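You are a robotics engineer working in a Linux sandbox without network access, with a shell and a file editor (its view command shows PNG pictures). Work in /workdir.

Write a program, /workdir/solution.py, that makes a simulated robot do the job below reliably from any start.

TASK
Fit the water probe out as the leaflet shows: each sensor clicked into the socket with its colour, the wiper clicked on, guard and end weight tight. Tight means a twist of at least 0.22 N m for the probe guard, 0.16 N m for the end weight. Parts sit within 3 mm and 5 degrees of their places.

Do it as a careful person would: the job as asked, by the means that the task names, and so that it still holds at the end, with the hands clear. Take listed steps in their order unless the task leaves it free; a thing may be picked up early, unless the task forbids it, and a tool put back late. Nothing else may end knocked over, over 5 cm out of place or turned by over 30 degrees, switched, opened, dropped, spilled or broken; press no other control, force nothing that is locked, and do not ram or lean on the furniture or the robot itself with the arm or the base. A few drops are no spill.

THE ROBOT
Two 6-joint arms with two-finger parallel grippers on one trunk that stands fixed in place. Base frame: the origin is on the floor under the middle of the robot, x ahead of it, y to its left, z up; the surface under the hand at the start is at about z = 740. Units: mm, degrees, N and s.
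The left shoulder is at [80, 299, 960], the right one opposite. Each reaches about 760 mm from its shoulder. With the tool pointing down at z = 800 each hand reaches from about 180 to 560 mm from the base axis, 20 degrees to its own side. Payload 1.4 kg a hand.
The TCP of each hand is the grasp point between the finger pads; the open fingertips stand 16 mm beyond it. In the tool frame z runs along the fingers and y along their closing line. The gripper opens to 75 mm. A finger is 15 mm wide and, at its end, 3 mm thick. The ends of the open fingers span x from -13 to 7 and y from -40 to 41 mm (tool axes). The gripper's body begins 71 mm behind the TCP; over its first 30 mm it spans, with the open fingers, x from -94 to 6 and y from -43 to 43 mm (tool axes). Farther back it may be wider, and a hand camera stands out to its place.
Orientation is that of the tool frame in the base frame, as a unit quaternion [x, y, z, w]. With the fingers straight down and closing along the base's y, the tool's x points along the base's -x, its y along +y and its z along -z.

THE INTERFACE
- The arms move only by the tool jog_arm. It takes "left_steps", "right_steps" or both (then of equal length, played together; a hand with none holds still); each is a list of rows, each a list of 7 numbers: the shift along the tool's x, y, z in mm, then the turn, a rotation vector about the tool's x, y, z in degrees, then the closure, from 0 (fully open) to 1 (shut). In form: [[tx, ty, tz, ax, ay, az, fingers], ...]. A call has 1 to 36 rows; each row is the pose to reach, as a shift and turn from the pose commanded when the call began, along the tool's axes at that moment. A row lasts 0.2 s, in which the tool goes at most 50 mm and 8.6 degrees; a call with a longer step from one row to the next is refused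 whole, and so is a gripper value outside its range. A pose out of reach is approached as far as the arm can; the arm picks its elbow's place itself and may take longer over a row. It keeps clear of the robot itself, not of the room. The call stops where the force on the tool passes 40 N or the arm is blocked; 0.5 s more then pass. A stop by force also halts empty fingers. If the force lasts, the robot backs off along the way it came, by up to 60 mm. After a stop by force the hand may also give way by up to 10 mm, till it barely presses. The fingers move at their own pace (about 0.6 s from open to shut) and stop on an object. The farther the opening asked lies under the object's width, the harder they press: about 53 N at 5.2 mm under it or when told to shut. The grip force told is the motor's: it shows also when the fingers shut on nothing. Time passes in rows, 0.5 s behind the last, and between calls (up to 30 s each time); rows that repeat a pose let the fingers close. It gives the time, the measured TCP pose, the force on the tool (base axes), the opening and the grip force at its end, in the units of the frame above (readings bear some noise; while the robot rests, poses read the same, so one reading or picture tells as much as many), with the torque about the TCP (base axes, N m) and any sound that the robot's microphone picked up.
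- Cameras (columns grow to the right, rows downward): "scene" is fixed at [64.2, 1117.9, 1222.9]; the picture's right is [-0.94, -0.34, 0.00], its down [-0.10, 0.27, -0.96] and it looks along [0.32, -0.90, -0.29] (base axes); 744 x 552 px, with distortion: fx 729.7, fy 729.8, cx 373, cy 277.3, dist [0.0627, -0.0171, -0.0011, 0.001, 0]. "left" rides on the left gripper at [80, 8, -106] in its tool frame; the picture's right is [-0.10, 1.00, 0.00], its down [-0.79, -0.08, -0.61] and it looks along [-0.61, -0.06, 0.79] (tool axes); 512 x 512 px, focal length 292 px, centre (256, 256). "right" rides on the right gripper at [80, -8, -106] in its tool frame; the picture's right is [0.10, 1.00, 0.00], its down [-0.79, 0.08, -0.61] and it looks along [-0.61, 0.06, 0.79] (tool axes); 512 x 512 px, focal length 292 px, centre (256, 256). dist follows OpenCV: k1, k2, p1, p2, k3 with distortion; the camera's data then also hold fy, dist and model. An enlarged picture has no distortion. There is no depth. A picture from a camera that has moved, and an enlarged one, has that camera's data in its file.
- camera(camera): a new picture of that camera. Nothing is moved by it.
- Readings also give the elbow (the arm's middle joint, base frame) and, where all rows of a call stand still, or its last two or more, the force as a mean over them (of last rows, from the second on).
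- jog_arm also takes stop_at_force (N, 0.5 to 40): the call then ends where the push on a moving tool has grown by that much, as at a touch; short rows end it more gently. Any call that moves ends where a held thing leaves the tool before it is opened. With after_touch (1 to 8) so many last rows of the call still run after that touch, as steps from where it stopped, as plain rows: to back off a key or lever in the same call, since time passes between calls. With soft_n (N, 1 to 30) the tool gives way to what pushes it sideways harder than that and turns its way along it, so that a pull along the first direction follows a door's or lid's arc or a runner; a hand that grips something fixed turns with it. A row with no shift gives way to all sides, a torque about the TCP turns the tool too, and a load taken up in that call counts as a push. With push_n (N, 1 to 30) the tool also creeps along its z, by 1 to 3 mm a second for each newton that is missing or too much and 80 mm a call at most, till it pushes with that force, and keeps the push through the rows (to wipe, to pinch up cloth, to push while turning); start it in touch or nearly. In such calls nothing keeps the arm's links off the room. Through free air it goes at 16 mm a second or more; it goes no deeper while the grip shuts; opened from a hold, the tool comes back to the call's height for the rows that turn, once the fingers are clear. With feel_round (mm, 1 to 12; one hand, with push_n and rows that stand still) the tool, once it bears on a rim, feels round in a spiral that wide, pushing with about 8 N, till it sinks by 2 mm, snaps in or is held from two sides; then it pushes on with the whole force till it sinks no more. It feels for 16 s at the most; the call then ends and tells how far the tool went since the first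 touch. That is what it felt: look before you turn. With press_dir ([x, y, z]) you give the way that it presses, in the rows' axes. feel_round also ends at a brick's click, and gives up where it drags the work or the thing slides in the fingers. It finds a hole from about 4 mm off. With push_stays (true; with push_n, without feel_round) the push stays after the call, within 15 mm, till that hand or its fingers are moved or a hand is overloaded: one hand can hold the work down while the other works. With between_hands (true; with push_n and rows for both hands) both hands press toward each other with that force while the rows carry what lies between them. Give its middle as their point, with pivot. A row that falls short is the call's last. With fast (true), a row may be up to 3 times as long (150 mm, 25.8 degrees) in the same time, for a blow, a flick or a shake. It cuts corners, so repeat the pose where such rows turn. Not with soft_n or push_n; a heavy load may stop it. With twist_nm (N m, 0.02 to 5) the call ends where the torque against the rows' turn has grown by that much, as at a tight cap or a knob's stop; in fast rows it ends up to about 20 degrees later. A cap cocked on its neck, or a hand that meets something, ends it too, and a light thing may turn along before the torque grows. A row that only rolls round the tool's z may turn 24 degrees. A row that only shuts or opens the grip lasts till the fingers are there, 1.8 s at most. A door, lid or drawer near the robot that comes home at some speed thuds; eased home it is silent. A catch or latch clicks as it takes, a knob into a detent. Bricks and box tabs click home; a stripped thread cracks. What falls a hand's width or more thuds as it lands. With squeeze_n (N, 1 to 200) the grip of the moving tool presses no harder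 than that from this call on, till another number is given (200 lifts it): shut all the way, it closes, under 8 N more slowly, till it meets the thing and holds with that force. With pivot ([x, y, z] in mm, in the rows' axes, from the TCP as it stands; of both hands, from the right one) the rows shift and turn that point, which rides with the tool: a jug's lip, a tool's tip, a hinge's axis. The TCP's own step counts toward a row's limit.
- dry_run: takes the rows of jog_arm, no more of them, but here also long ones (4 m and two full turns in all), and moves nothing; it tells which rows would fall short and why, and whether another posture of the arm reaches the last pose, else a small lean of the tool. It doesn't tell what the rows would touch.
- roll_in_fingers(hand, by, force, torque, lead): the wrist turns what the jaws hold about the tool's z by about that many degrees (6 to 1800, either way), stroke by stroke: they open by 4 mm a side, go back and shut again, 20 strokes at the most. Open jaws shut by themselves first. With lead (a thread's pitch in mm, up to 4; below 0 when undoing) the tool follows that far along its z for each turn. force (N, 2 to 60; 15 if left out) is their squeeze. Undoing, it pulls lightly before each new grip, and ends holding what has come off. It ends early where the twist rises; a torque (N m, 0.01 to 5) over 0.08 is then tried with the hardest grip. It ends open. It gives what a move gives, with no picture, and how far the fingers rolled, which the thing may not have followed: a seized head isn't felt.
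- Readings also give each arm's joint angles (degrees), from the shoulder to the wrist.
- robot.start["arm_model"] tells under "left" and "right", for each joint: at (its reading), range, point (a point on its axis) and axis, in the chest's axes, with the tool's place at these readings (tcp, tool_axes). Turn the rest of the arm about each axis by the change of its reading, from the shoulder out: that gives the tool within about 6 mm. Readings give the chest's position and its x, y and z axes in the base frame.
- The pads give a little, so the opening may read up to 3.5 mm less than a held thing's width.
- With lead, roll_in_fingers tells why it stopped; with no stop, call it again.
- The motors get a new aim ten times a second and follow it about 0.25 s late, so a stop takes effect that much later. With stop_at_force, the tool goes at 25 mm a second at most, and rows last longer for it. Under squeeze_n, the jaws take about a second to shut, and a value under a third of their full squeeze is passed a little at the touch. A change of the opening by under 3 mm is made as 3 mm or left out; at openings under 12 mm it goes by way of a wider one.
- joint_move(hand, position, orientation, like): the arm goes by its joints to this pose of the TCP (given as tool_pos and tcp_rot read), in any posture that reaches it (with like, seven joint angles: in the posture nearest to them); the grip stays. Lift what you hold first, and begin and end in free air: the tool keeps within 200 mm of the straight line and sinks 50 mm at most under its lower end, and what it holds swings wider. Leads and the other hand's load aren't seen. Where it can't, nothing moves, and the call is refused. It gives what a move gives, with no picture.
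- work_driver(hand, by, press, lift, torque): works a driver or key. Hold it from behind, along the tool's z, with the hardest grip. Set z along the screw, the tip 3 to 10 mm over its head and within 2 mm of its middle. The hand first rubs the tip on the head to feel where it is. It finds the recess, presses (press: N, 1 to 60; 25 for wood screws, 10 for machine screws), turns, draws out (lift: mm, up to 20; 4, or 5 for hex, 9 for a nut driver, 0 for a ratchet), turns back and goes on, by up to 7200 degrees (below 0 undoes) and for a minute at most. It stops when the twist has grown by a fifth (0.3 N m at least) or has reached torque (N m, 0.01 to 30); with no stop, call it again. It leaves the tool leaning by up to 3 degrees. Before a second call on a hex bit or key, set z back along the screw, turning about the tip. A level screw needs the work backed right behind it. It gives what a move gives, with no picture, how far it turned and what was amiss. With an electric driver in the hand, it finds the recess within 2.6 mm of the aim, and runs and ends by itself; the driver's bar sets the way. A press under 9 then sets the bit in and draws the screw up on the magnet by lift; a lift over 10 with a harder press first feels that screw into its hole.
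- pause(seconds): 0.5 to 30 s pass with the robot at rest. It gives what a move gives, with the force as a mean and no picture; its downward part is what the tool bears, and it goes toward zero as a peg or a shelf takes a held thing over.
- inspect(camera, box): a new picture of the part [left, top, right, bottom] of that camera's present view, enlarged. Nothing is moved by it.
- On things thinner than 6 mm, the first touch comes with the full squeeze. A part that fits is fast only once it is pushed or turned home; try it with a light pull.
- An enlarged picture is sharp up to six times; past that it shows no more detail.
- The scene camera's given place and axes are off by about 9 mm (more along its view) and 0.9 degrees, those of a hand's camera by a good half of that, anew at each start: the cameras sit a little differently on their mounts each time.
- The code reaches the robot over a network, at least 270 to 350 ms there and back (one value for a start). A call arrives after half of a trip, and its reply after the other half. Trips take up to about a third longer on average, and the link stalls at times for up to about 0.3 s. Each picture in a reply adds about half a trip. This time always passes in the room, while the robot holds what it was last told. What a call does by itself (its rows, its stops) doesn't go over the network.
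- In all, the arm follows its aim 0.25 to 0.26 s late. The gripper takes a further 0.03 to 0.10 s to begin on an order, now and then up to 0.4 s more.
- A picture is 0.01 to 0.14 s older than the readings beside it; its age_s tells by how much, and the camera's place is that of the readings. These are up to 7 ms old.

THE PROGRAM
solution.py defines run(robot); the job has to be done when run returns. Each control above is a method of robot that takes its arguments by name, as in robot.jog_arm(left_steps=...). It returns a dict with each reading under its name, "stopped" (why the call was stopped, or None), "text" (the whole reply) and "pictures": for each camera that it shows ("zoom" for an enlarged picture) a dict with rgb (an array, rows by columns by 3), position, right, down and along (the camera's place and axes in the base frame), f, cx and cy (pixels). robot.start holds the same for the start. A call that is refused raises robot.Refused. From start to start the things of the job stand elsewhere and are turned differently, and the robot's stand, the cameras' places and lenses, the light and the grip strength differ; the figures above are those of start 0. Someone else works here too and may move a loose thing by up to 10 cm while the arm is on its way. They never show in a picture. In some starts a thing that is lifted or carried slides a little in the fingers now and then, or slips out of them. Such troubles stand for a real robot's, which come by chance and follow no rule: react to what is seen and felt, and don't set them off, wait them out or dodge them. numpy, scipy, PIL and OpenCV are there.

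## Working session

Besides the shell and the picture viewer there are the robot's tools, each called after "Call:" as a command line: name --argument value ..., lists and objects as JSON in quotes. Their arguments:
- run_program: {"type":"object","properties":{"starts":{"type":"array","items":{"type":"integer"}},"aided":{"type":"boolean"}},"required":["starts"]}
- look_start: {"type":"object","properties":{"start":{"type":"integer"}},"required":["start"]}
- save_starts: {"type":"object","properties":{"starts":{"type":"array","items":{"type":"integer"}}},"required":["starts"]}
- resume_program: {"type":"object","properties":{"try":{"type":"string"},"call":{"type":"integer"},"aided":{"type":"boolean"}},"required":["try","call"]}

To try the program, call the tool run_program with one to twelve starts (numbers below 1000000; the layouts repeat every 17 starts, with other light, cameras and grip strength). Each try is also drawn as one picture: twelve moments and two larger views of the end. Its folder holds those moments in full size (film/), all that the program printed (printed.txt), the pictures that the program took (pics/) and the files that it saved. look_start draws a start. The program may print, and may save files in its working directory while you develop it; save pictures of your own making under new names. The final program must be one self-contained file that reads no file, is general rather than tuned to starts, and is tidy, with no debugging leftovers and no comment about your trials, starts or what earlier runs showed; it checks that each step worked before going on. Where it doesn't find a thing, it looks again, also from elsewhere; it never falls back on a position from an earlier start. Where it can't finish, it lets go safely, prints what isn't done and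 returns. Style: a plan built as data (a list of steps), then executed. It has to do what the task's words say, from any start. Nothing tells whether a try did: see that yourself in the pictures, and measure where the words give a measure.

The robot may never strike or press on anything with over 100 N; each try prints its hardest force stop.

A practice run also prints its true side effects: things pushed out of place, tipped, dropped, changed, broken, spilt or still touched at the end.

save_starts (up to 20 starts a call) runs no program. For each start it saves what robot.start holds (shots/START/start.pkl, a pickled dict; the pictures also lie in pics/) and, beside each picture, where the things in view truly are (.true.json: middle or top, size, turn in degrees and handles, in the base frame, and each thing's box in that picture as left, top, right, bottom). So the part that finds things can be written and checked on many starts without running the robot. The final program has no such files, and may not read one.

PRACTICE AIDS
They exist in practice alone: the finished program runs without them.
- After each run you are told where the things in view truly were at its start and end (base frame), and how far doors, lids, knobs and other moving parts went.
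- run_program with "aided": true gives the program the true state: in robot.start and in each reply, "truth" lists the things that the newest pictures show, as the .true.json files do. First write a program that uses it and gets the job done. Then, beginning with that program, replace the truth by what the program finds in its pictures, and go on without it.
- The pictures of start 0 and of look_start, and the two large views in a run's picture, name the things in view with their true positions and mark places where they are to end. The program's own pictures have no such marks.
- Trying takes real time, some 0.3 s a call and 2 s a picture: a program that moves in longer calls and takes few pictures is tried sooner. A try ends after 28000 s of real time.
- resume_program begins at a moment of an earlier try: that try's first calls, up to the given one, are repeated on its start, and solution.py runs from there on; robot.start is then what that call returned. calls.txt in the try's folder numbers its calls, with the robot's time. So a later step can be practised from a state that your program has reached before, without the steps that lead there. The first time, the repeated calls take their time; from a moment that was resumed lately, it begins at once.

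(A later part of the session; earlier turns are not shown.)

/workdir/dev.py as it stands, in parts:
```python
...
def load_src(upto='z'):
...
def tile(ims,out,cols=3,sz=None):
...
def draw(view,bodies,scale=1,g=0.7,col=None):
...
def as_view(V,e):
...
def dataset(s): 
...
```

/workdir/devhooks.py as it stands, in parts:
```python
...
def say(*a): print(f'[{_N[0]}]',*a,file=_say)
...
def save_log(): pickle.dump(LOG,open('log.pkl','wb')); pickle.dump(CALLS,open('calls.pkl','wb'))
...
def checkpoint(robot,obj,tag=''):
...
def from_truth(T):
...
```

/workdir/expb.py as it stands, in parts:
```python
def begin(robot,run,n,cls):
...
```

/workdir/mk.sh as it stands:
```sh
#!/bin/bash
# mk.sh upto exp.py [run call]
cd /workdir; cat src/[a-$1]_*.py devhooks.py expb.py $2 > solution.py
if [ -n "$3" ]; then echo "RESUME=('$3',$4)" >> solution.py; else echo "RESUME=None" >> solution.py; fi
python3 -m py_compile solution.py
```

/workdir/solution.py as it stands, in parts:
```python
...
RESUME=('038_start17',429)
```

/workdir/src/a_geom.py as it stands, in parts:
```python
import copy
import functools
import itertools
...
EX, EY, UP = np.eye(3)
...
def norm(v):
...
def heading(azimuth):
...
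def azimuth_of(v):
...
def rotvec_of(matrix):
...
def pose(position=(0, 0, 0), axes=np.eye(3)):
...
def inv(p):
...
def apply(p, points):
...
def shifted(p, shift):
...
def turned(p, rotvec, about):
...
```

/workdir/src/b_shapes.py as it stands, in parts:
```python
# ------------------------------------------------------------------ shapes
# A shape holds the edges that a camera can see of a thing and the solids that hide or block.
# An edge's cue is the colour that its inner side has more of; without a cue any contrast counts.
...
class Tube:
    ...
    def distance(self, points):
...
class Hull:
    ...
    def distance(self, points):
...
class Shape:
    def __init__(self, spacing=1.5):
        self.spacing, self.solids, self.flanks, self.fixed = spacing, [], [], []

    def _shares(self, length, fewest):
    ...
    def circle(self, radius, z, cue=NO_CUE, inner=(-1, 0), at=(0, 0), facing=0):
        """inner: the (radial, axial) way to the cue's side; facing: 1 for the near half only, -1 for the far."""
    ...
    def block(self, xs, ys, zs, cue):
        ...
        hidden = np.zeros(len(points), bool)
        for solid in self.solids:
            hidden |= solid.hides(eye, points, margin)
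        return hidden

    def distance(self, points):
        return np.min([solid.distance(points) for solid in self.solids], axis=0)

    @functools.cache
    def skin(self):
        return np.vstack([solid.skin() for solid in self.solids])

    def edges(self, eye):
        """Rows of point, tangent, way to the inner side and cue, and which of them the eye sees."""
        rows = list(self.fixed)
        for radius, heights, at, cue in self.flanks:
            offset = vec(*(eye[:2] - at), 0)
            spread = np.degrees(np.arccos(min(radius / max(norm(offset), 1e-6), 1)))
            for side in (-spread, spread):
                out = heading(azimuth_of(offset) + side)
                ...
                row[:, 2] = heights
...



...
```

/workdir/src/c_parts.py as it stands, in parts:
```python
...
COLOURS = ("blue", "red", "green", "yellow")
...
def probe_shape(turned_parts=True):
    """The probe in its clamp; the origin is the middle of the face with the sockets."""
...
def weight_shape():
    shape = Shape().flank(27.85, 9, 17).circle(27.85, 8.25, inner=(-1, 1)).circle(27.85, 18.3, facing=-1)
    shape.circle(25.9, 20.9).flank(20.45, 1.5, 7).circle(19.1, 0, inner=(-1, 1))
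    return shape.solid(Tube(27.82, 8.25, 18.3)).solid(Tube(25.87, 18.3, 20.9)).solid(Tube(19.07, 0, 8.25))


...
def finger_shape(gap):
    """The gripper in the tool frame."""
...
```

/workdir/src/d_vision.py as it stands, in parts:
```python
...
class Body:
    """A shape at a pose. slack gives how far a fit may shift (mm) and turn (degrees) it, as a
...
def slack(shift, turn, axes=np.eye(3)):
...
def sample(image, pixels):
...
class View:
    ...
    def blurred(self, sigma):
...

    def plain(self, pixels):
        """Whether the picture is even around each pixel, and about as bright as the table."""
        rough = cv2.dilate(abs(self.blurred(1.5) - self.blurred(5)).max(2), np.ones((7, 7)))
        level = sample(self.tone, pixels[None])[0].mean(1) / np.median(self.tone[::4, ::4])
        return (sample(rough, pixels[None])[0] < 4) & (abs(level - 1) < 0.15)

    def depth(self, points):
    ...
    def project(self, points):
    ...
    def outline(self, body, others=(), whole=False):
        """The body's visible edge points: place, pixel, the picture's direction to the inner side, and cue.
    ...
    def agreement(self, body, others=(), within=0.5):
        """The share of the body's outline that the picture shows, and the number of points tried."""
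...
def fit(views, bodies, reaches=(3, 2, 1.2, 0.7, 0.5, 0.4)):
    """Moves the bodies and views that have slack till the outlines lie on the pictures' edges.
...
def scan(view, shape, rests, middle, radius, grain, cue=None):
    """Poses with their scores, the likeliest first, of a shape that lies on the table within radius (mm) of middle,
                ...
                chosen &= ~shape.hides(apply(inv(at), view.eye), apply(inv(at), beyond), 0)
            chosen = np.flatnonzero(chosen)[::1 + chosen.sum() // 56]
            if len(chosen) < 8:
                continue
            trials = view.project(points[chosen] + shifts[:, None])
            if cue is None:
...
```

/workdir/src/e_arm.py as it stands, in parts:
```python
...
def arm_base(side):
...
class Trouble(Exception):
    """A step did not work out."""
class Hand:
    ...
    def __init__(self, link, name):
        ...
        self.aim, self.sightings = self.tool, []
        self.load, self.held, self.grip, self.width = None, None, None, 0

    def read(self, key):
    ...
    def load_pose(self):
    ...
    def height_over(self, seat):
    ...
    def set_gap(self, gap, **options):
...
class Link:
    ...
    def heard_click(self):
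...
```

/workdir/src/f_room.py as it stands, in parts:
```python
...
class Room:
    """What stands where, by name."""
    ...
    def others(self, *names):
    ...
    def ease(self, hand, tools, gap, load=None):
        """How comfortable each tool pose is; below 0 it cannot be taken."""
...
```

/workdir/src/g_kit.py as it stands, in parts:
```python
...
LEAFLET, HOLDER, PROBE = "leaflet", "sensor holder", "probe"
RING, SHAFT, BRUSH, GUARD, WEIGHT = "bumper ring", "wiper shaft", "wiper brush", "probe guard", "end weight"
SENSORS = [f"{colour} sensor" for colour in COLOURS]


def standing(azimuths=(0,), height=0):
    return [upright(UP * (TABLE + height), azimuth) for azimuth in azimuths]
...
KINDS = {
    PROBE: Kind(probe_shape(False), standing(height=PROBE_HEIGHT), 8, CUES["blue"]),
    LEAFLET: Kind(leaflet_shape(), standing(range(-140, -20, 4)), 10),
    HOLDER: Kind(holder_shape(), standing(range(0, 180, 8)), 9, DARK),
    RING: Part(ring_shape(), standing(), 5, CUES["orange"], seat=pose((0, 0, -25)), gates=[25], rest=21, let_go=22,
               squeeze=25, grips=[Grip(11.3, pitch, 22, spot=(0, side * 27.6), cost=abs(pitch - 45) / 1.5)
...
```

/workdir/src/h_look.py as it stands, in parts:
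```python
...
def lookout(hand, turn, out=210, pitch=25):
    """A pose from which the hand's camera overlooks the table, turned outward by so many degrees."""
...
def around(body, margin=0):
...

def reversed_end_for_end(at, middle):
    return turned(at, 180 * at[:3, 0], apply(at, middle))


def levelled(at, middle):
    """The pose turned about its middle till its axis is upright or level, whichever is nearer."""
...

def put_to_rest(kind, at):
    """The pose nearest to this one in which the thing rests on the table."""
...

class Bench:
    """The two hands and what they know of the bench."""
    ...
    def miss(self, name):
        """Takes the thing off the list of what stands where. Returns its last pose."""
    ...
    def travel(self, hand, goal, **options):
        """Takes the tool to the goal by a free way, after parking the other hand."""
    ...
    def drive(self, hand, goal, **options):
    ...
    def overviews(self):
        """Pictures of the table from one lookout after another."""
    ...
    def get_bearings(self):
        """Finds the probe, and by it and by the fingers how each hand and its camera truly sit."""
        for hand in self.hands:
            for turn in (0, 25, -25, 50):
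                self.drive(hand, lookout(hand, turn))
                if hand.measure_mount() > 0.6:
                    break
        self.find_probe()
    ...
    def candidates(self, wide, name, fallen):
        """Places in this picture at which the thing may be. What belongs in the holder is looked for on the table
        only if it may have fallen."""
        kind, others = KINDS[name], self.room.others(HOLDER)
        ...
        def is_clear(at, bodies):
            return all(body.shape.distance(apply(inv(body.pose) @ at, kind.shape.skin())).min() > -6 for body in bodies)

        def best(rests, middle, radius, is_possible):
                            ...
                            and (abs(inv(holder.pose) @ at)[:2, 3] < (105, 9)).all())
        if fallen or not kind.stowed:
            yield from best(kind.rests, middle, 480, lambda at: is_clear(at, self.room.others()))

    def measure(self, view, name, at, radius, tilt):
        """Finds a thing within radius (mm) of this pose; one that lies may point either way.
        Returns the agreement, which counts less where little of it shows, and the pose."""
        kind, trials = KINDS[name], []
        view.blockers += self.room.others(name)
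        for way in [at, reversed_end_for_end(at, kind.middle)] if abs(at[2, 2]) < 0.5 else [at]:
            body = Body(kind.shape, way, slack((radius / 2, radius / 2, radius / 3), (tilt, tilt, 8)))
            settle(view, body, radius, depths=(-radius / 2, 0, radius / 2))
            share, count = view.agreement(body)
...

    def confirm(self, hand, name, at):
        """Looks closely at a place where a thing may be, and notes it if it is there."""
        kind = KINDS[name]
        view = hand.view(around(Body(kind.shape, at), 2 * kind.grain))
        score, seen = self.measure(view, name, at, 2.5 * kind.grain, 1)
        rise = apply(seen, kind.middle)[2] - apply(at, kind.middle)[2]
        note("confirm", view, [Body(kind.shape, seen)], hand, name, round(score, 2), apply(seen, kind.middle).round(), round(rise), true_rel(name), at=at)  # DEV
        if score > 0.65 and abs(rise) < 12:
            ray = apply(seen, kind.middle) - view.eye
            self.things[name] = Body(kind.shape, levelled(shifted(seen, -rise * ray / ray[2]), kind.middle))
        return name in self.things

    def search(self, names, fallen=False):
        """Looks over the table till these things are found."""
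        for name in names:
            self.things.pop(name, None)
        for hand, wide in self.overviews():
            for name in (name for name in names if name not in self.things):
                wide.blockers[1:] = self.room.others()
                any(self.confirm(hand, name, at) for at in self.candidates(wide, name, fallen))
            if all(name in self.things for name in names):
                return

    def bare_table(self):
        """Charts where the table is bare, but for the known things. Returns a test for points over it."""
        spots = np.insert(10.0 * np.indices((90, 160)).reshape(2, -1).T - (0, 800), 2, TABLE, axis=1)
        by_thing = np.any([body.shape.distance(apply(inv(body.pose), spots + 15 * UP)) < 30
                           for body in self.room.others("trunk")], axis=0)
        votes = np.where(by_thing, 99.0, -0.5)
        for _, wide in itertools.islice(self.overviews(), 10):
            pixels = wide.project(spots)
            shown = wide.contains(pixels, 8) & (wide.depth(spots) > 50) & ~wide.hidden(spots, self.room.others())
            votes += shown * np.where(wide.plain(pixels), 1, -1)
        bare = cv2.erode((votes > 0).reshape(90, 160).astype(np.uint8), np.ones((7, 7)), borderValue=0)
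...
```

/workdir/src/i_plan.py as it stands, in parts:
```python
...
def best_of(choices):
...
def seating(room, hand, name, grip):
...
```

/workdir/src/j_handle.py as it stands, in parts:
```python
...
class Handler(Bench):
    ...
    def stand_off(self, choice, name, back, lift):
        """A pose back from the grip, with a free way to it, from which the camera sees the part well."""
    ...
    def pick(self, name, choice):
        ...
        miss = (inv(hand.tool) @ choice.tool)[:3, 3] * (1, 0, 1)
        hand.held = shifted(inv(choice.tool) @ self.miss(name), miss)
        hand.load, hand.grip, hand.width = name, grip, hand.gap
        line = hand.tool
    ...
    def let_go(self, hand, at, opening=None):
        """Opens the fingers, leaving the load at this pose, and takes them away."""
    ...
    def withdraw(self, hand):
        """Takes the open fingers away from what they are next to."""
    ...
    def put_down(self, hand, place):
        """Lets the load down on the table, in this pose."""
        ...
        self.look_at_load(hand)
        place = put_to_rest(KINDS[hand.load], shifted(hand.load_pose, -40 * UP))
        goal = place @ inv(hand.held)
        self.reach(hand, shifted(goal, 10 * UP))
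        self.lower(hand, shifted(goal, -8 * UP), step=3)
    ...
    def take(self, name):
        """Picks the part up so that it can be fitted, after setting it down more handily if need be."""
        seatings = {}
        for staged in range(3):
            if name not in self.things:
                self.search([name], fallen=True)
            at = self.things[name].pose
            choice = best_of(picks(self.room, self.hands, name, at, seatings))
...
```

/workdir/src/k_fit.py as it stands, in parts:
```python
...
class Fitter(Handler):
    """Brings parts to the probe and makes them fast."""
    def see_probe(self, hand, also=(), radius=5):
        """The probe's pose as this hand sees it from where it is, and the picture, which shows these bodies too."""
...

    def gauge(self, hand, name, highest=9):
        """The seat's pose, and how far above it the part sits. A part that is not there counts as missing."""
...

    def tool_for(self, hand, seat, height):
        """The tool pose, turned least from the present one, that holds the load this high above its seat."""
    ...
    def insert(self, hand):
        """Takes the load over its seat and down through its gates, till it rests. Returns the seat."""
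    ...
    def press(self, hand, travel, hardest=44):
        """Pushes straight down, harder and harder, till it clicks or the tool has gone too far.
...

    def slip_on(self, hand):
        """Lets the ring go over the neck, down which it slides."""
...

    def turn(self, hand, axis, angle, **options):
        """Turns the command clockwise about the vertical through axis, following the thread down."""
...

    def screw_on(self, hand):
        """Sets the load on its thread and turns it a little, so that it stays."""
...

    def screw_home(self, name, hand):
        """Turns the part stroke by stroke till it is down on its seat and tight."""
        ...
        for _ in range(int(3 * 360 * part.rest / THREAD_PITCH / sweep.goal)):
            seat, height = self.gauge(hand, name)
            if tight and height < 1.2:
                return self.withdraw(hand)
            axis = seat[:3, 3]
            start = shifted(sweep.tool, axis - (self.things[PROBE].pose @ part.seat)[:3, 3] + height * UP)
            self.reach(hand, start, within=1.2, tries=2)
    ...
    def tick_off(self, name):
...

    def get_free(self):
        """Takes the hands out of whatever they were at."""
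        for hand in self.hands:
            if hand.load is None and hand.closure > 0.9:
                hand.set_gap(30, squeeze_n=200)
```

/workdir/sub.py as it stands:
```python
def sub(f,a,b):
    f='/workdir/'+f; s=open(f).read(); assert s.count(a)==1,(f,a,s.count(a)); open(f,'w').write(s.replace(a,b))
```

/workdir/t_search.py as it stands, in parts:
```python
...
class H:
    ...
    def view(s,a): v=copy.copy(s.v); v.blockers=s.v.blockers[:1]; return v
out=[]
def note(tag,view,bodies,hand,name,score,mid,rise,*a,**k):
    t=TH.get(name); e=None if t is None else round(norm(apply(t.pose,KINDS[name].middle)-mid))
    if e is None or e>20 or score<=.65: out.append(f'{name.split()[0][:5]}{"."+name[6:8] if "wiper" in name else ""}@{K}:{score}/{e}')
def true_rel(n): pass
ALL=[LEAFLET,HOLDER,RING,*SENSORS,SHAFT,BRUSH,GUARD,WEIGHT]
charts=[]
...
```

View /tmp/o.png

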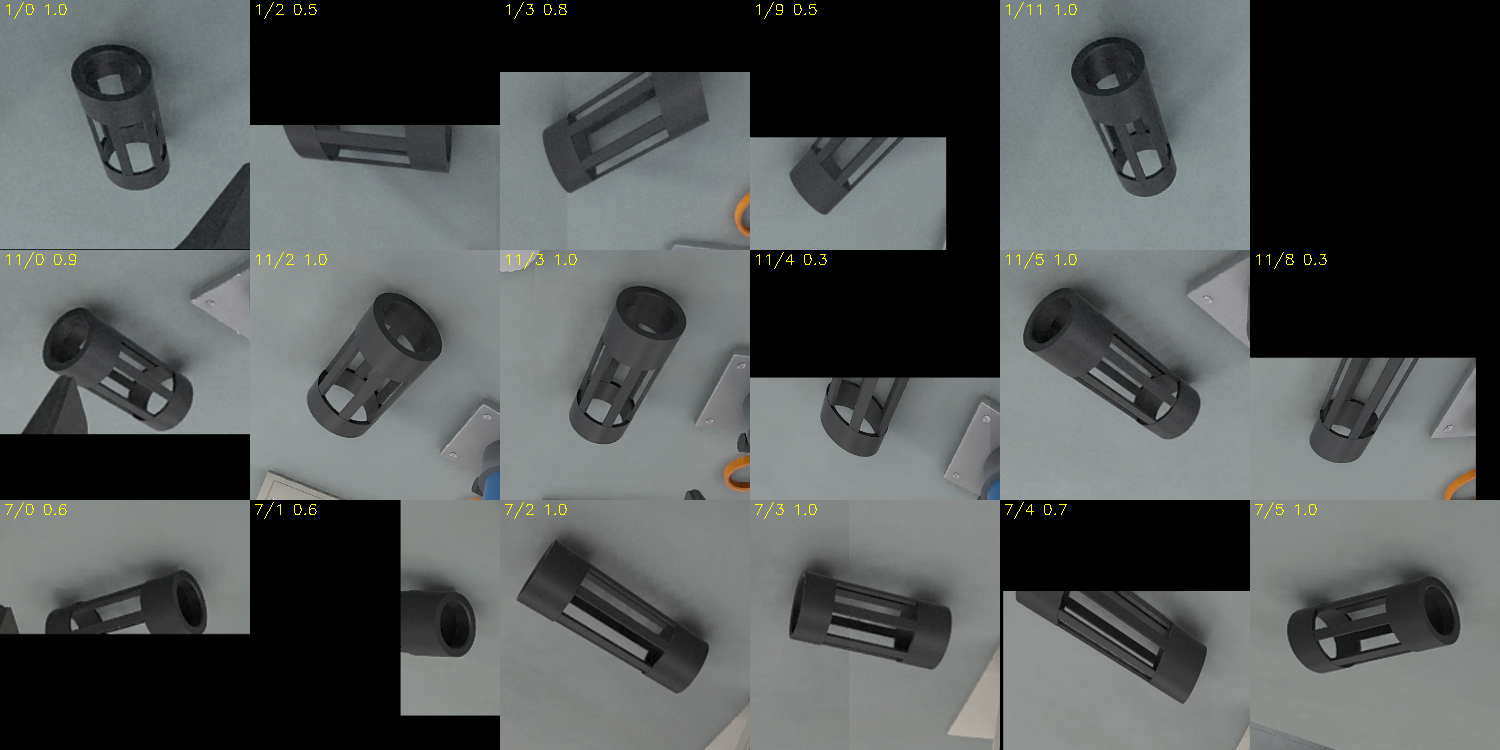

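```bash
cd /workdir && cat > /tmp/v4.py <<'E'
import sys; sys.path.insert(0,'/workdir')
from dev import *
globals().update(load_src('l'))
exec(open('/workdir/devhooks.py').read().split("TN={")[1].join(["TN={",""]).split('def note')[0])
ims=[]; K=KINDS[GUARD]
for s,k in ((1,0),(11,2),(11,3),(7,2),(7,3),(12,0)):
    L,T=dataset(s); th=from_truth(T); g=th[GUARD]; e=L[k]
    v=as_view(View,e); v.blockers=[Body(finger_shape(75),e['tool']),Body(probe_shape(),e['probe']),th[HOLDER]]
    c=list(itertools.islice(scan(v,K.shape,K.rests,e['probe'][:3,3],480,K.grain,K.cue),4))
    print(s,k,[(round(sc,2),round(norm(apply(at,K.middle)-apply(g.pose,K.middle)))) for sc,at in c],T['probe guard']['tilt'])
    at=min(c,key=lambda t:norm(apply(t[1],K.middle)-apply(g.pose,K.middle)))[1]
    B=Bench.__new__(Bench); B.room=Room({}); sc,seen=B.measure(v,GUARD,at,20,1); print('   ',sc)
    c=v.project(apply(g.pose,(0,0,66))); r=110*v.f/v.depth(apply(g.pose,(0,0,66)))
    M=np.array([[250/r,0,250-c[0]*250/r],[0,250/r,250-c[1]*250/r]]); ims.append(cv2.warpAffine(draw(v,[Body(K.shape,seen)]),M,(500,500)))
tile(ims,'/tmp/o.png',3,400)
E
python3 /tmp/v4.py
```

```text
1 0 [(0.53, 12), (0.38, 230), (0.35, 512), (0.35, 251)] 90
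    0.7483731019522777
11 2 [(0.49, 8), (0.38, 60), (0.37, 378), (0.37, 50)] 90
    0.6236786469344608
11 3 [(0.51, 8), (0.37, 50), (0.33, 37), (0.33, 146)] 90
    0.6071428571428571
7 2 [(0.6, 13), (0.45, 430), (0.33, 198), (0.31, 267)] 90
    0.3707482993197279
7 3 [(0.67, 15), (0.32, 361), (0.31, 143), (0.31, 229)] 90
    0.6100917431192661
12 0 [(0.57, 22), (0.45, 477), (0.37, 370), (0.35, 328)] 90
    0.7435294117647059
```

View /tmp/o.png

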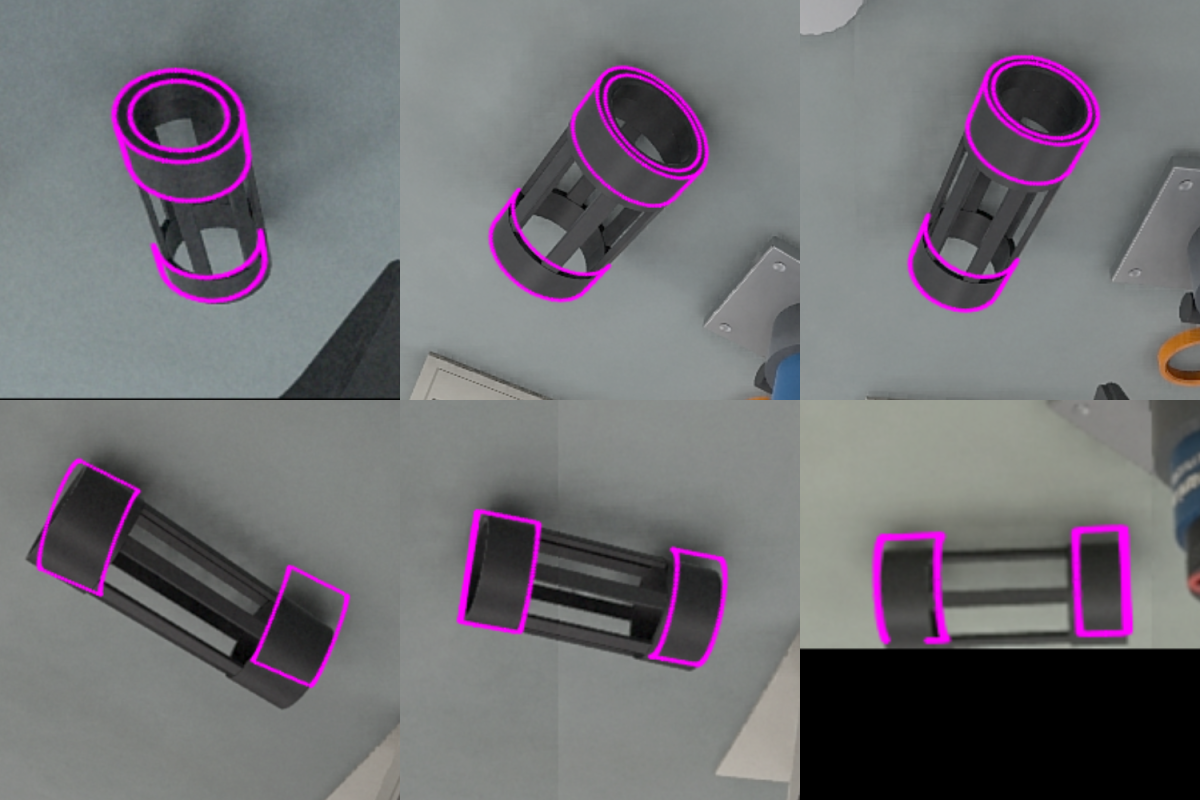

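```bash
cd /workdir && python3 - <<'E'
from sub import sub
sub('src/h_look.py','''        kind, trials = KINDS[name], []
        view.blockers += self.room.others(name)
        for way in [at, reversed_end_for_end(at, kind.middle)] if abs(at[2, 2]) < 0.5 else [at]:
            body = Body(kind.shape, way, slack((radius / 2, radius / 2, radius / 3), (tilt, tilt, 8)))
''','''        kind, ways, trials = KINDS[name], [at], []
        view.blockers += self.room.others(name)
        if abs(at[2, 2]) < 0.5:
            ways = [turned(at, (end + turn) * UP, apply(at, kind.middle))
                    for end in (0, 180) for turn in ((-10, -5, 0, 5, 10) if radius > 9 else [0])]
        for way in ways:
            body = Body(kind.shape, way, slack((radius / 2, radius / 2, radius / 3), (tilt, tilt, 8)))
''')
sub('src/h_look.py','''def reversed_end_for_end(at, middle):
    return turned(at, 180 * at[:3, 0], apply(at, middle))


''','')
sub('src/h_look.py','''            yield from best(kind.rests, middle, 480, lambda at: is_clear(at, self.room.others()))
''','''            yield from best(kind.rests, middle, 480, lambda at: is_clear(at, self.room.others())
                            and wide.is_blank(Body(kind.shape, at)))
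''')
sub('src/h_look.py','if score > 0.65 and abs(rise) < 12:','if score > 0.65 and abs(rise) < 12 and view.is_blank(Body(kind.shape, seen)):')
sub('src/b_shapes.py','''        self.spacing, self.solids, self.flanks, self.fixed = spacing, [], [], []
''','''        self.spacing, self.solids, self.flanks, self.fixed, self.blank = spacing, [], [], [], []
''')
sub('src/b_shapes.py','''# A shape holds the edges that a camera can see of a thing and the solids that hide or block.''','''# A shape holds the edges that a camera can see of a thing, blank points where it sees none, and the solids
# that hide or block.''')
sub('src/c_parts.py','''.circle(19.1, 0, inner=(-1, 1))
''','''.circle(19.1, 0, inner=(-1, 1))
    shape.blank = [radius * heading(azimuth) + 21 * UP for radius in (4, 9, 14) for azimuth in range(0, 360, 30)]
''')
sub('src/d_vision.py','''    def plain(self, pixels):
        """Whether the picture is even around each pixel, and about as bright as the table."""
        rough = cv2.dilate(abs(self.blurred(1.5) - self.blurred(5)).max(2), np.ones((7, 7)))
        level = sample(self.tone, pixels[None])[0].mean(1) / np.median(self.tone[::4, ::4])
        return (sample(rough, pixels[None])[0] < 4) & (abs(level - 1) < 0.15)
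''','''    def roughness(self, pixels):
        return abs(sample(self.blurred(1), pixels[None]) - sample(self.blurred(2.5), pixels[None]))[0].max(1)

    def is_blank(self, body):
        """Whether the picture shows no edges where the body has none."""
        blank = body.shape.blank
        return not blank or np.percentile(self.roughness(self.project(apply(body.pose, blank))), 85) < 2.5

    def like_table(self, pixels):
        """Whether the picture is even around each pixel, and about as bright as most of it is."""
        rough = np.max([self.roughness(pixels + step) for step in itertools.product((-4, 0, 4), repeat=2)], axis=0)
        level = sample(self.tone, pixels[None])[0].mean(1) / np.median(self.tone[::4, ::4])
        return (rough < 3) & (abs(level - 1) < 0.15)
''')
sub('src/h_look.py','wide.plain(pixels)','wide.like_table(pixels)')
sub('t_search.py',"if e is None or e>20 or score<=.65: out.append","if name!=LEAFLET and (e is None or e>20 or score<=.65 or abs(rise)>=12): out.append")
E
(python3 t_search.py 0 1 2 3 4 5 6 7 8 > /tmp/a.txt 2>&1; cp /tmp/o.png /tmp/o1.png) & python3 t_search.py 9 10 11 12 13 14 15 16 > /tmp/b.txt 2>&1; wait; cat /tmp/a.txt /tmp/b.txt | cut -c1-200
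```

```text
0 views 3 34s ? 6 4 6 6 7 6 6 11/0 4/0 5 | probe@0:0.41/408 probe@0:0.41/504 end@0:0.57/13 end@0:0.52/299 probe@1:0.23/513 probe@1:0.3/431
1 views 12 66s ? 1 3 1 1 1 2 1 8/0 MISSING 425 | probe@0:0.24/251 probe@0:0.44/263 end@0:0.51/274 probe@1:0.42/275 end@1:0.85/429 probe@2:0.35/366 probe@3:0.15/57 probe@4:0.64/706 probe@4:0.57/533
2 views 3 23s ? 2 8 2 2 2 1 1 5/0 8/1 3 | end@0:0.63/5 end@0:0.39/90 end@1:0.54/20
3 views 2 26s ? 9 9 8 8 8 9 9 7/0 14/1 209 | end@0:0.83/217 end@0:0.49/424 end@1:0.83/215
4 views 3 29s ? 5 9 5 6 4 5 5 9/0 8/1 9 | end@0:0.43/301 end@0:0.51/141 end@1:0.27/148 end@2:0.83/323
5 views 2 21s ? 3 6 4 4 3 4 4 4/0 6/0 7 | end@0:0.54/18 end@0:0.32/144 end@1:0.46/13
6 views 3 35s ? 9 9 9 9 9 9 10 14/1 9/1 9 | end@0:0.55/197 end@1:0.29/392 end@1:0.34/210
7 views 3 40s 16/1 2 5 1 2 1 2 2 9/1 4/2 3 | probe@0:0.49/45 probe@0:0.53/18 end@0:0.59/10 probe@1:0.63/9 probe@1:0.28/81
8 views 3 27s 20/1 7 7 7 7 6 6 5 10/1 9/0 8 | end@0:0.83/334 end@0:0.38/498 end@1:0.83/339 end@1:0.28/283 end@2:0.81/309
9 views 2 19s ? 5 2 6 6 6 6 4 7/1 2/0 258 | end@0:0.3/145 end@1:0.86/259
10 views 7 38s 13/1 9 8 11 10 12 9 9 16/0 11/0 10 | senso@0:0.45/365 senso@0:0.51/383 end@0:0.51/310 end@0:0.29/217 end@1:0.8/407
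11 views 12 88s ? 3 6 3 3 3 2 2 5/0 MISSING 4 | probe@0:0.44/239 probe@0:0.37/85 probe@1:0.31/232 probe@1:0.4/250 probe@2:0.2/63 probe@2:0.31/60 probe@3:0.26/86 probe@3:0.29/65 probe@4:0.49/136
12 views 3 34s ? 6 5 6 6 7 5 5 11/1 5/1 3 | end@1:0.27/370
13 views 11 37s ? 1 2 1 0 2 0 1 8/1 11/0 8 | end@0:0.79/319 end@0:0.53/132 end@1:0.78/317 end@2:0.82/300 end@2:0.54/19 end@3:0.65/26 end@3:0.47/236 end@4:0.62/13 end@4:0.29/137
14 views 7 20s 4/2 0 2 1 1 2 1 1 7/2 1/0 3 | senso@0:0.52/348 senso@0:0.6/268 end@0:0.39/241
15 views 2 28s ? 6 6 5 4 6 5 5 8/0 4/0 5 | wiper.br@0:0.59/4 wiper.br@0:0.42/94 end@0:0.65/22
16 views 4 35s ? 2 5 2 1 2 2 2 8/0 5/1 7 | end@0:0.52/255 end@0:0.45/613 end@1:0.47/349 end@1:0.33/318 end@2:0.4/184 end@2:0.29/334
```

View /tmp/o1.png

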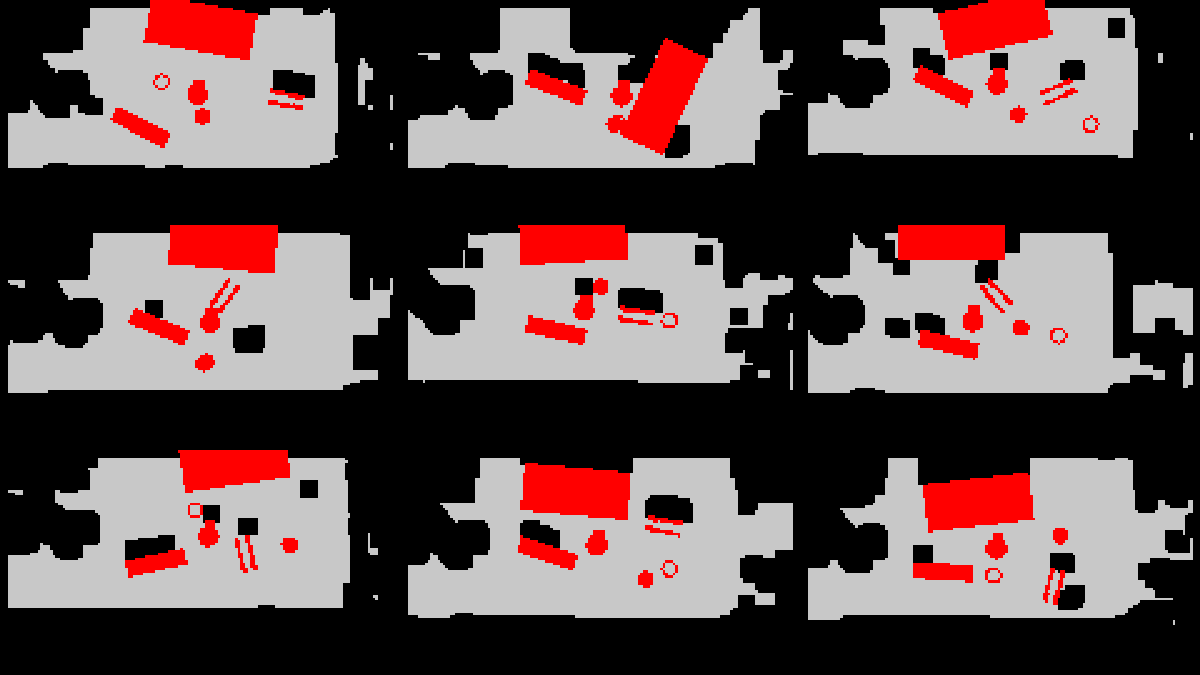

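```bash
cd /workdir && python3 - <<'E'
from sub import sub
sub('src/h_look.py','''            return all(body.shape.distance(apply(inv(body.pose) @ at, kind.shape.skin())).min() > -6 for body in bodies)
''','''            skins = [(body.shape, apply(inv(body.pose) @ at, kind.shape.skin())) for body in bodies]
            return all(shape.distance(skin).min() > -6 and norm(skin.mean(0) - shape.skin().mean(0)) > 20
                       for shape, skin in skins)
''')
sub('src/h_look.py','''        rise = apply(seen, kind.middle)[2] - apply(at, kind.middle)[2]
''','''        rise = (apply(seen, kind.middle) - apply(at, kind.middle))[2]
''')
sub('src/h_look.py','''            ray = apply(seen, kind.middle) - view.eye
''','''            ray = view.outline(Body(kind.shape, seen))[0].mean(0) - view.eye
''')
E
cat > /tmp/v5.py <<'E'
import sys; sys.path.insert(0,'/workdir')
from dev import *
globals().update(load_src('l'))
ims=[]; K=KINDS[LEAFLET]
for s,k in ((1,0),(11,0),(5,0),(3,1)):
    L,T=dataset(s); e=L[k]
    v=as_view(View,e); v.blockers=[Body(finger_shape(75),e['tool']),Body(probe_shape(),e['probe'])]
    for sc,at in itertools.islice(scan(v,K.shape,K.rests,e['probe'][:3,3],480,K.grain,K.cue),2):
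        B=Bench.__new__(Bench); B.room=Room({}); s2,seen=B.measure(v,LEAFLET,at,25,1); print(s,round(sc,2),at[:3,3],azimuth_of(at[:3,0]),s2,seen[:3,3],azimuth_of(seen[:3,0]))
        ims.append(draw(v,[Body(K.shape,seen)]))
tile(ims,'/tmp/o.png',2,600)
E
python3 /tmp/v5.py
```

```text
1 0.83 [ 511.94 -261.24  740.  ] -24.000000000000004 1.0 [ 514.7  -273.53  734.45] -25.058369155344113
1 0.82 [ 511.94 -301.24  740.  ] -32.0 1.0 [ 514.37 -287.68  744.73] -29.913630129323586
11 0.53 [ 708.54 -171.94  740.  ] -24.000000000000004 0.6875 [ 726.19 -180.44  746.58] -24.128257654803704
11 0.45 [ 448.54 -551.94  740.  ] -24.000000000000004 0.3 [ 450.43 -539.23  749.9 ] -23.233014183297584
5 0.4 [ 260.15 -124.62  740.  ] -92.0 0.2727272727272727 [ 276.78 -102.91  764.47] -90.90439551572999
5 0.38 [850.15 255.38 740.  ] -88.0 0.6219512195121951 [849.18 260.3  736.9 ] -87.8786304167214
3 0.57 [ 895.22 -185.79  740.  ] -24.000000000000004 0.5714285714285714 [ 884.72 -173.6   740.13] -22.980012114925835
3 0.44 [555.22   4.21 740.  ] -28.0 0.2916666666666667 [556.92 -22.92 725.27] -28.298515253827304
```

View /tmp/o.png

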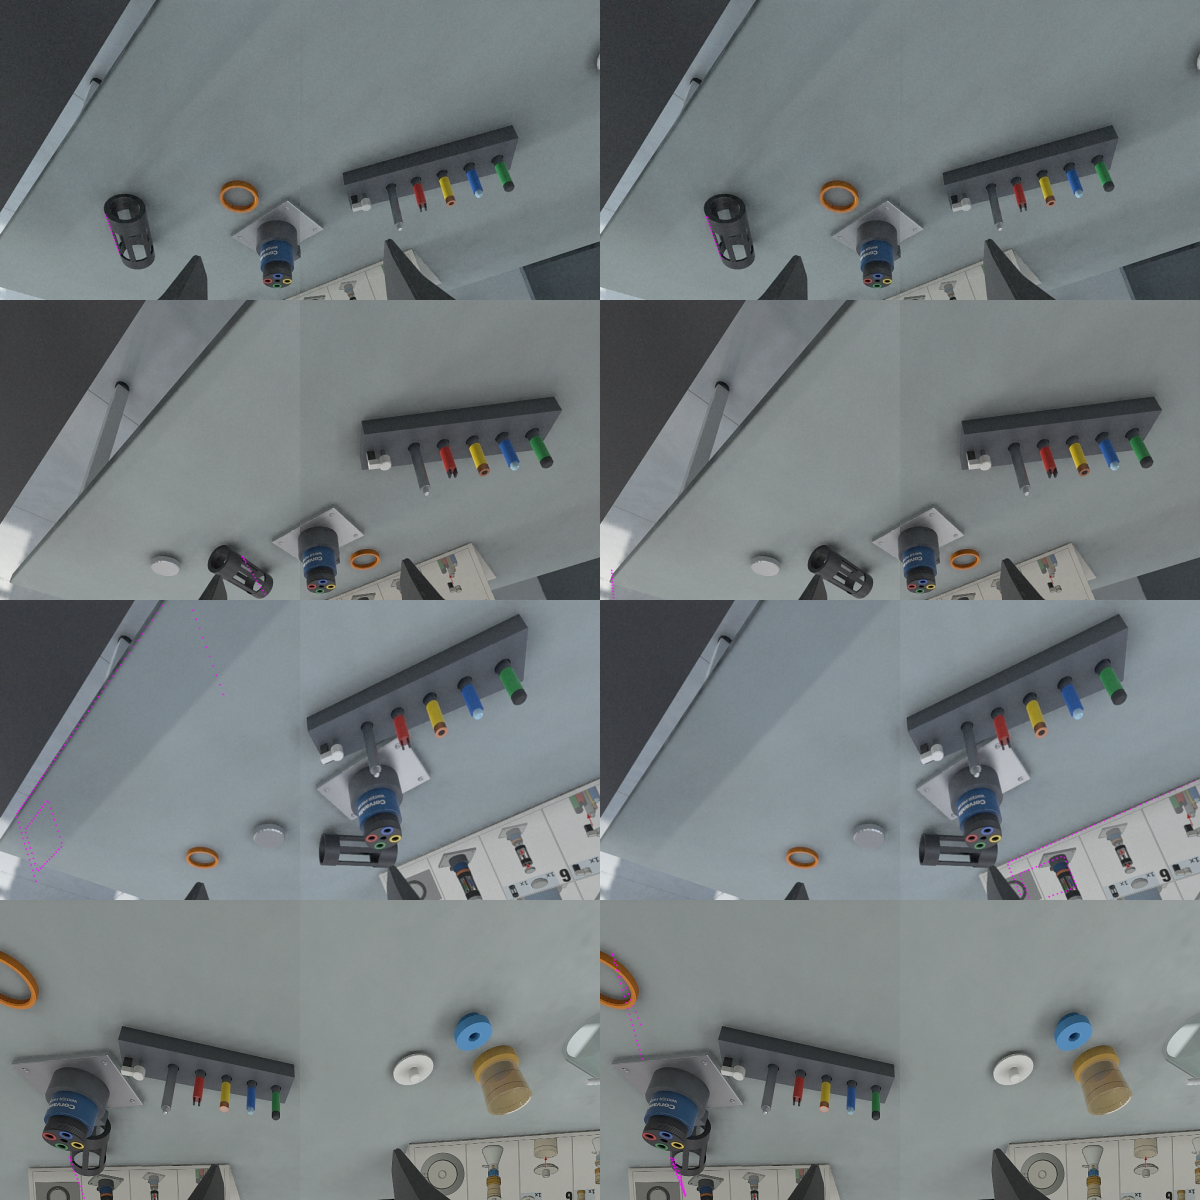

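```bash
cd /workdir && python3 - <<'E'
from sub import sub
sub('src/d_vision.py','''            chosen = np.flatnonzero(chosen)[::1 + chosen.sum() // 56]
            if len(chosen) < 8:
                continue
''','''            chosen = np.flatnonzero(chosen)[::1 + chosen.sum() // 56]
            if len(chosen) < 8 or len(points) < 0.25 * shape.count():
                continue
''')
sub('src/b_shapes.py','''    def edges(self, eye):
        """Rows of point''','''    @functools.cache
    def count(self):
        """The number of edge points."""
        return len(self.edges(100 * EX)[0])

    def edges(self, eye):
        """Rows of point''')
s=open('src/h_look.py').read()
a=s.index('    def confirm(self'); b=s.index('    def bare_table')
s=s[:a]+'''    def confirm(self, hand, name, at):
        """Looks closely at a place where a thing may be. Returns the agreement and the pose."""
        kind = KINDS[name]
        view = hand.view(around(Body(kind.shape, at), 2 * kind.grain))
        score, seen = self.measure(view, name, at, 2.5 * kind.grain, 1)
        rise = (apply(seen, kind.middle) - apply(at, kind.middle))[2]
        note("confirm", view, [Body(kind.shape, seen)], hand, name, round(score, 2), apply(seen, kind.middle).round(), round(rise), true_rel(name), at=at)  # DEV
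        if score < 0.5 or abs(rise) > 12 or not view.is_blank(Body(kind.shape, seen)):
            return 0, at
        ray = view.outline(Body(kind.shape, seen))[0].mean(0) - view.eye
        return score, levelled(shifted(seen, -rise * ray / ray[2]), kind.middle)

    def search(self, names, fallen=False):
        """Looks over the table till these things are found beyond doubt, or there is nowhere left to look from."""
        best = dict.fromkeys(names, (0.55, None))
        for name in names:
            self.things.pop(name, None)
        for hand, wide in self.overviews():
            for name in (name for name in names if name not in self.things):
                wide.blockers[1:] = self.room.others()
                for at in self.candidates(wide, name, fallen):
                    best[name] = max(best[name], self.confirm(hand, name, at), key=lambda trial: trial[0])
                    if best[name][0] > 0.72:
                        self.things[name] = Body(KINDS[name].shape, best[name][1])
                        break
            if all(name in self.things for name in names):
                return
        self.things.update({name: Body(KINDS[name].shape, at) for name, (_, at) in best.items() if at is not None})

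'''+s[b:]
open('src/h_look.py','w').write(s)
sub('t_search.py','ALL=[LEAFLET,HOLDER,RING,*SENSORS,SHAFT,BRUSH,GUARD,WEIGHT]','ALL=[HOLDER,RING,*SENSORS,SHAFT,BRUSH,GUARD,WEIGHT,LEAFLET]')
sub('t_search.py',"if name!=LEAFLET and (e is None or e>20 or score<=.65 or abs(rise)>=12): out.append","if name!=LEAFLET and (e>25)==(score>.6): out.append")
E
(python3 t_search.py 0 1 2 3 4 5 6 7 8 > /tmp/a.txt 2>&1; cp /tmp/o.png /tmp/o1.png) & python3 t_search.py 9 10 11 12 13 14 15 16 > /tmp/b.txt 2>&1; wait; cat /tmp/a.txt /tmp/b.txt | cut -c1-170
```

```text
0 views 3 36s 6 4 6 5 7 6 6 11/0 5/0 5 ? | end@0:0.57/13
1 views 4 31s 1 3 1 2 1 2 1 8/0 4/1 2 ? |
2 views 3 25s 2 8 2 2 2 2 1 5/0 8/1 3 ? | end@1:0.54/20
3 views 3 31s 9 9 8 8 8 9 9 7/0 14/1 7 ? |
4 views 3 25s 5 9 5 6 4 5 5 9/0 8/1 9 ? |
5 views 5 29s 3 6 4 4 3 4 4 4/1 6/0 9 ? | end@0:0.54/18 end@1:0.46/13 end@2:0.5/19 end@3:0.53/22
6 views 3 29s 9 10 9 9 9 9 10 14/1 9/1 9 ? |
7 views 12 65s 2 5 1 2 1 2 2 9/1 7/0 6 7/1 | probe@0:0.65/354 end@0:0.59/10 end@7:0.65/702 end@11:0.41/15
8 views 3 24s 7 7 7 7 6 6 6 10/1 9/0 8 7/1 |
9 views 6 27s 5 2 6 6 6 6 4 7/2 2/0 5 ? | end@2:0.52/21 end@3:0.51/21
10 views 7 36s 9 8 11 10 12 9 9 16/0 11/0 10 25/0 |
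11 views 3 36s 3 6 3 4 3 2 2 5/0 4/0 4 ? |
12 views 3 36s 6 5 6 6 7 5 5 11/1 4/1 3 ? |
13 views 11 40s 1 2 1 0 2 0 1 8/1 11/0 8 ? | end@2:0.82/300 end@2:0.54/19 end@3:0.65/26
14 views 7 22s 0 2 1 1 2 1 1 7/2 1/0 3 6/2 |
15 views 3 34s 6 5 5 4 4 5 5 8/0 4/0 7 ? | wiper.br@0:0.59/5
16 views 4 39s 2 5 2 2 2 2 2 8/0 4/1 7 ? |
```

```bash
cd /workdir && python3 - <<'E'
from sub import sub
s=open('src/k_fit.py').read()
a=s.index('    def slip_on(self'); b=s.index('    def turn(self')
s=s[:a]+'''    def find_again(self, name):
        """Looks for a part that is not where it was: first on the probe, then on the table."""
        part = KINDS[name]
        self.things[name] = Body(part.shape, self.things[PROBE].pose @ part.seat)
        choice = best_of(seating(self.room, hand, name, grip) for hand in self.hands for grip in part.grips)
        self.travel(choice.hand, self.stand_off(choice, name, 45, 15))
        if self.gauge(choice.hand, name, part.gates[-1]) is None:
            self.search([thing for thing in LOOSE if thing not in self.fitted], fallen=name)
        if name not in self.things:
            raise Trouble(f"the {name} is nowhere to be seen")

    def height_of(self, hand, name, highest=9):
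        height = self.gauge(hand, name, highest)
        if height is None:
            raise Trouble(f"the {name} is not on the probe")
        return height

    def slip_on(self, name):
        """Lets the ring go over the neck, down which it slides."""
        if not self.is_on_seat(name, 2):
            hand = self.take(name)
            self.insert(hand)
            self.let_go(hand, self.things[PROBE].pose @ KINDS[name].seat, 14)
            if self.height_of(hand, name, 24) > 2:
                raise Trouble(f"the {name} is stuck on the neck")

    def click_in(self, name):
        """Sets the part into its socket and presses it home."""
        hand = self.take(name)
        self.link.sounds = ""
        seat = self.insert(hand)
        self.press(hand, hand.height_over(seat))
        self.let_go(hand, self.things[PROBE].pose @ KINDS[name].seat)
        if self.height_of(hand, name) > 2 or not self.link.heard_click():
            raise Trouble(f"the {name} has not clicked in")

'''+s[b:]
a=s.index('    def screw_on(self'); b=s.index('    def screw_home(self')
s=s[:a]+'''    def screw_on(self, name):
        """Sets the part on its thread, turns it a little so that it stays, and screws it home."""
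        part, hand = KINDS[name], None
        if not self.is_on_seat(name, part.rest + 1):
            hand = self.take(name)
            self.insert(hand)
            axis = hand.load_pose[:3, 3]
            ahead = [turned(hand.tool, -turn * UP, axis) for turn in range(5, 50, 5)]
            self.turn(hand, axis, 5 * np.cumprod(self.room.ease(hand, ahead, 75) > 10).sum() + 1)
            self.let_go(hand, self.things[PROBE].pose @ part.seat @ pose((0, 0, part.rest)))
        self.screw_home(name, hand)

'''+s[b:]
a=s.index('    def gauge(self'); b=s.index('    def tool_for(self')
s=s[:a]+'''    def gauge(self, hand, name, highest):
        """How far above its seat the part sits. If it is not there, it counts as missing."""
        part = KINDS[name]
        probe, view = self.see_probe(hand, [self.things[name]])
        self.seat_seen = seat = probe @ part.seat
        trials = [Body(part.shape, seat @ pose((0, 0, height)), slack((0.5, 0.5, 1), (0.4, 0.4, 3)))
                  for height in np.arange(0, highest + 1, 1.5)]
        for trial in trials:
            fit([view], [trial], (1, 0.7, 0.5, 0.4))
        best = max(trials, key=lambda trial: view.agreement(trial)[0])
        height = (inv(seat) @ best.pose)[2, 3]
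        note("gauge", view, [best], hand, name, round(view.agreement(best)[0], 2), (inv(seat) @ best.pose)[:3, 3], rotvec_of(inv(seat) @ best.pose), true_rel(name))  # DEV
        if view.agreement(best)[0] < 0.6:
            self.miss(name)
            return None
        self.things[name].pose = self.things[PROBE].pose @ part.seat @ pose((0, 0, height))
        return height

    def is_on_seat(self, name, highest):
        if name not in self.things:
            return False
        off = (inv(self.things[PROBE].pose @ KINDS[name].seat) @ self.things[name].pose)[:3, 3]
        return norm(off[:2]) < 3 and -2 < off[2] < highest

'''+s[b:]
s=s.replace('''            seat, height = self.gauge(hand, name)
''','''            height = self.height_of(hand, name)
''').replace('''            axis = seat[:3, 3]
''','''            axis = self.seat_seen[:3, 3]
''')
s=s[:s.index('    def get_free(self')]+'''    def get_free(self):
        """Opens empty fingers and takes them out of whatever they were at."""
        for hand in self.hands:
            if hand.load is None and hand.closure > 0.9:
                hand.set_gap(min(hand.gap + 20, 75), squeeze_n=200)
                self.withdraw(hand)

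    def stand_back(self):
        """Puts back what a hand still holds, and parks the hands."""
        for hand in self.hands:
            with contextlib.suppress(Trouble):
                if hand.load:
                    self.put_down(hand, hand.origin)
        self.get_free()
        for hand in self.hands:
            with contextlib.suppress(Trouble):
                self.drive(hand, lookout(hand, 50))
'''
open('src/k_fit.py','w').write(s)
sub('src/a_geom.py','import copy\n','import contextlib\nimport copy\n')
sub('src/j_handle.py','''            if name not in self.things:
                self.search([name], fallen=True)
''','')
sub('src/j_handle.py','''        seatings = {}
''','''        for hand in self.hands:
            if hand.load == name:
                return hand
        seatings = {}
''')
sub('src/j_handle.py','''        hand.held = shifted(inv(choice.tool) @ self.miss(name), miss)
''','''        hand.origin = self.miss(name)
        hand.held = shifted(inv(choice.tool) @ hand.origin, miss)
''')
sub('src/j_handle.py','''        place = put_to_rest(KINDS[hand.load], shifted(hand.load_pose, -40 * UP))
        goal = place @ inv(hand.held)
''','''        middle = KINDS[hand.load].middle
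        level = levelled(hand.load_pose, middle)
        place = shifted(level, apply(place, middle) - apply(level, middle))
        goal = place @ inv(hand.held)
''')
s=open('src/h_look.py').read()
a=s.index('def put_to_rest'); b=s.index('class Bench'); s=s[:a]+s[b:]
s=s.replace('''        if fallen or not kind.stowed:''','''        if name == fallen or not kind.stowed:''').replace('def search(self, names, fallen=False)','def search(self, names, fallen=None)').replace("        only if it may have fallen.","        only if it is the one that may have fallen.")
open('src/h_look.py','w').write(s)
sub('src/e_arm.py','self.load, self.held, self.grip, self.width = None, None, None, 0','self.load, self.held, self.grip, self.origin, self.width = None, None, None, None, 0')
sub('src/g_kit.py','''SENSORS = [f"{colour} sensor" for colour in COLOURS]
''','''SENSORS = [f"{colour} sensor" for colour in COLOURS]
PARTS = [RING, *SENSORS, SHAFT, BRUSH, GUARD, WEIGHT]
LOOSE = [HOLDER, *PARTS, LEAFLET]
''')
E
cat > src/l_main.py <<'E'


# ------------------------------------------------------------------ the job

ATTEMPTS = 5


def plan_for(bench):
    """The leaflet's steps: each a part and the way to make it fast. Far sockets are filled before near ones."""
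    probe = bench.things[PROBE].pose
    sensors = sorted(SENSORS, key=lambda name: -norm((probe @ KINDS[name].seat)[:3, 3] - arm_base(1)))
    return [(RING, bench.slip_on),
            *((name, bench.click_in) for name in sensors),
            (SHAFT, bench.click_in),
            (BRUSH, bench.click_in),
            (GUARD, bench.screw_on),
            (WEIGHT, bench.screw_on)]


def carry_out(bench, name, fasten):
    """One step of the plan, taken up again from where things stand if it does not work out."""
    for attempt in range(1, ATTEMPTS + 1):
        checkpoint(bench.link.robot, bench, name); say("STEP", name, round(_time.process_time()), bench.link.reading["t"])  # DEV
        try:
            bench.get_free()
            if name not in bench.things and all(hand.load != name for hand in bench.hands):
                bench.find_again(name)
            fasten(name)
            return bench.tick_off(name)
        except Trouble as trouble:
            say("TROUBLE", trouble, true_rel(name))  # DEV
            if attempt == ATTEMPTS:
                raise
            print(f"Trying again: {trouble}.")


def run(robot):
    bench = Fitter(robot)
    try:
        if RESUME: bench = begin(robot, *RESUME, Fitter)  # DEV
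        if not RESUME:  # DEV
            bench.get_bearings()
            bench.search(LOOSE)
        for name, fasten in plan_for(bench):
            if name in bench.fitted: continue  # DEV
            carry_out(bench, name, fasten)
    except (Trouble, robot.Refused) as trouble:
        print(f"Stopped: {trouble}.")
    except Exception: say(traceback.format_exc()[-900:]); print("CRASH")  # DEV
    bench.stand_back()
    left = [name for name in PARTS if name not in bench.fitted]
    print(f"Not done: {', '.join(left)}." if left else "The probe is fitted out.")
    save_log()  # DEV
E
: > exp0.py; ./mk.sh l exp0.py
```

```text
(no output)
```

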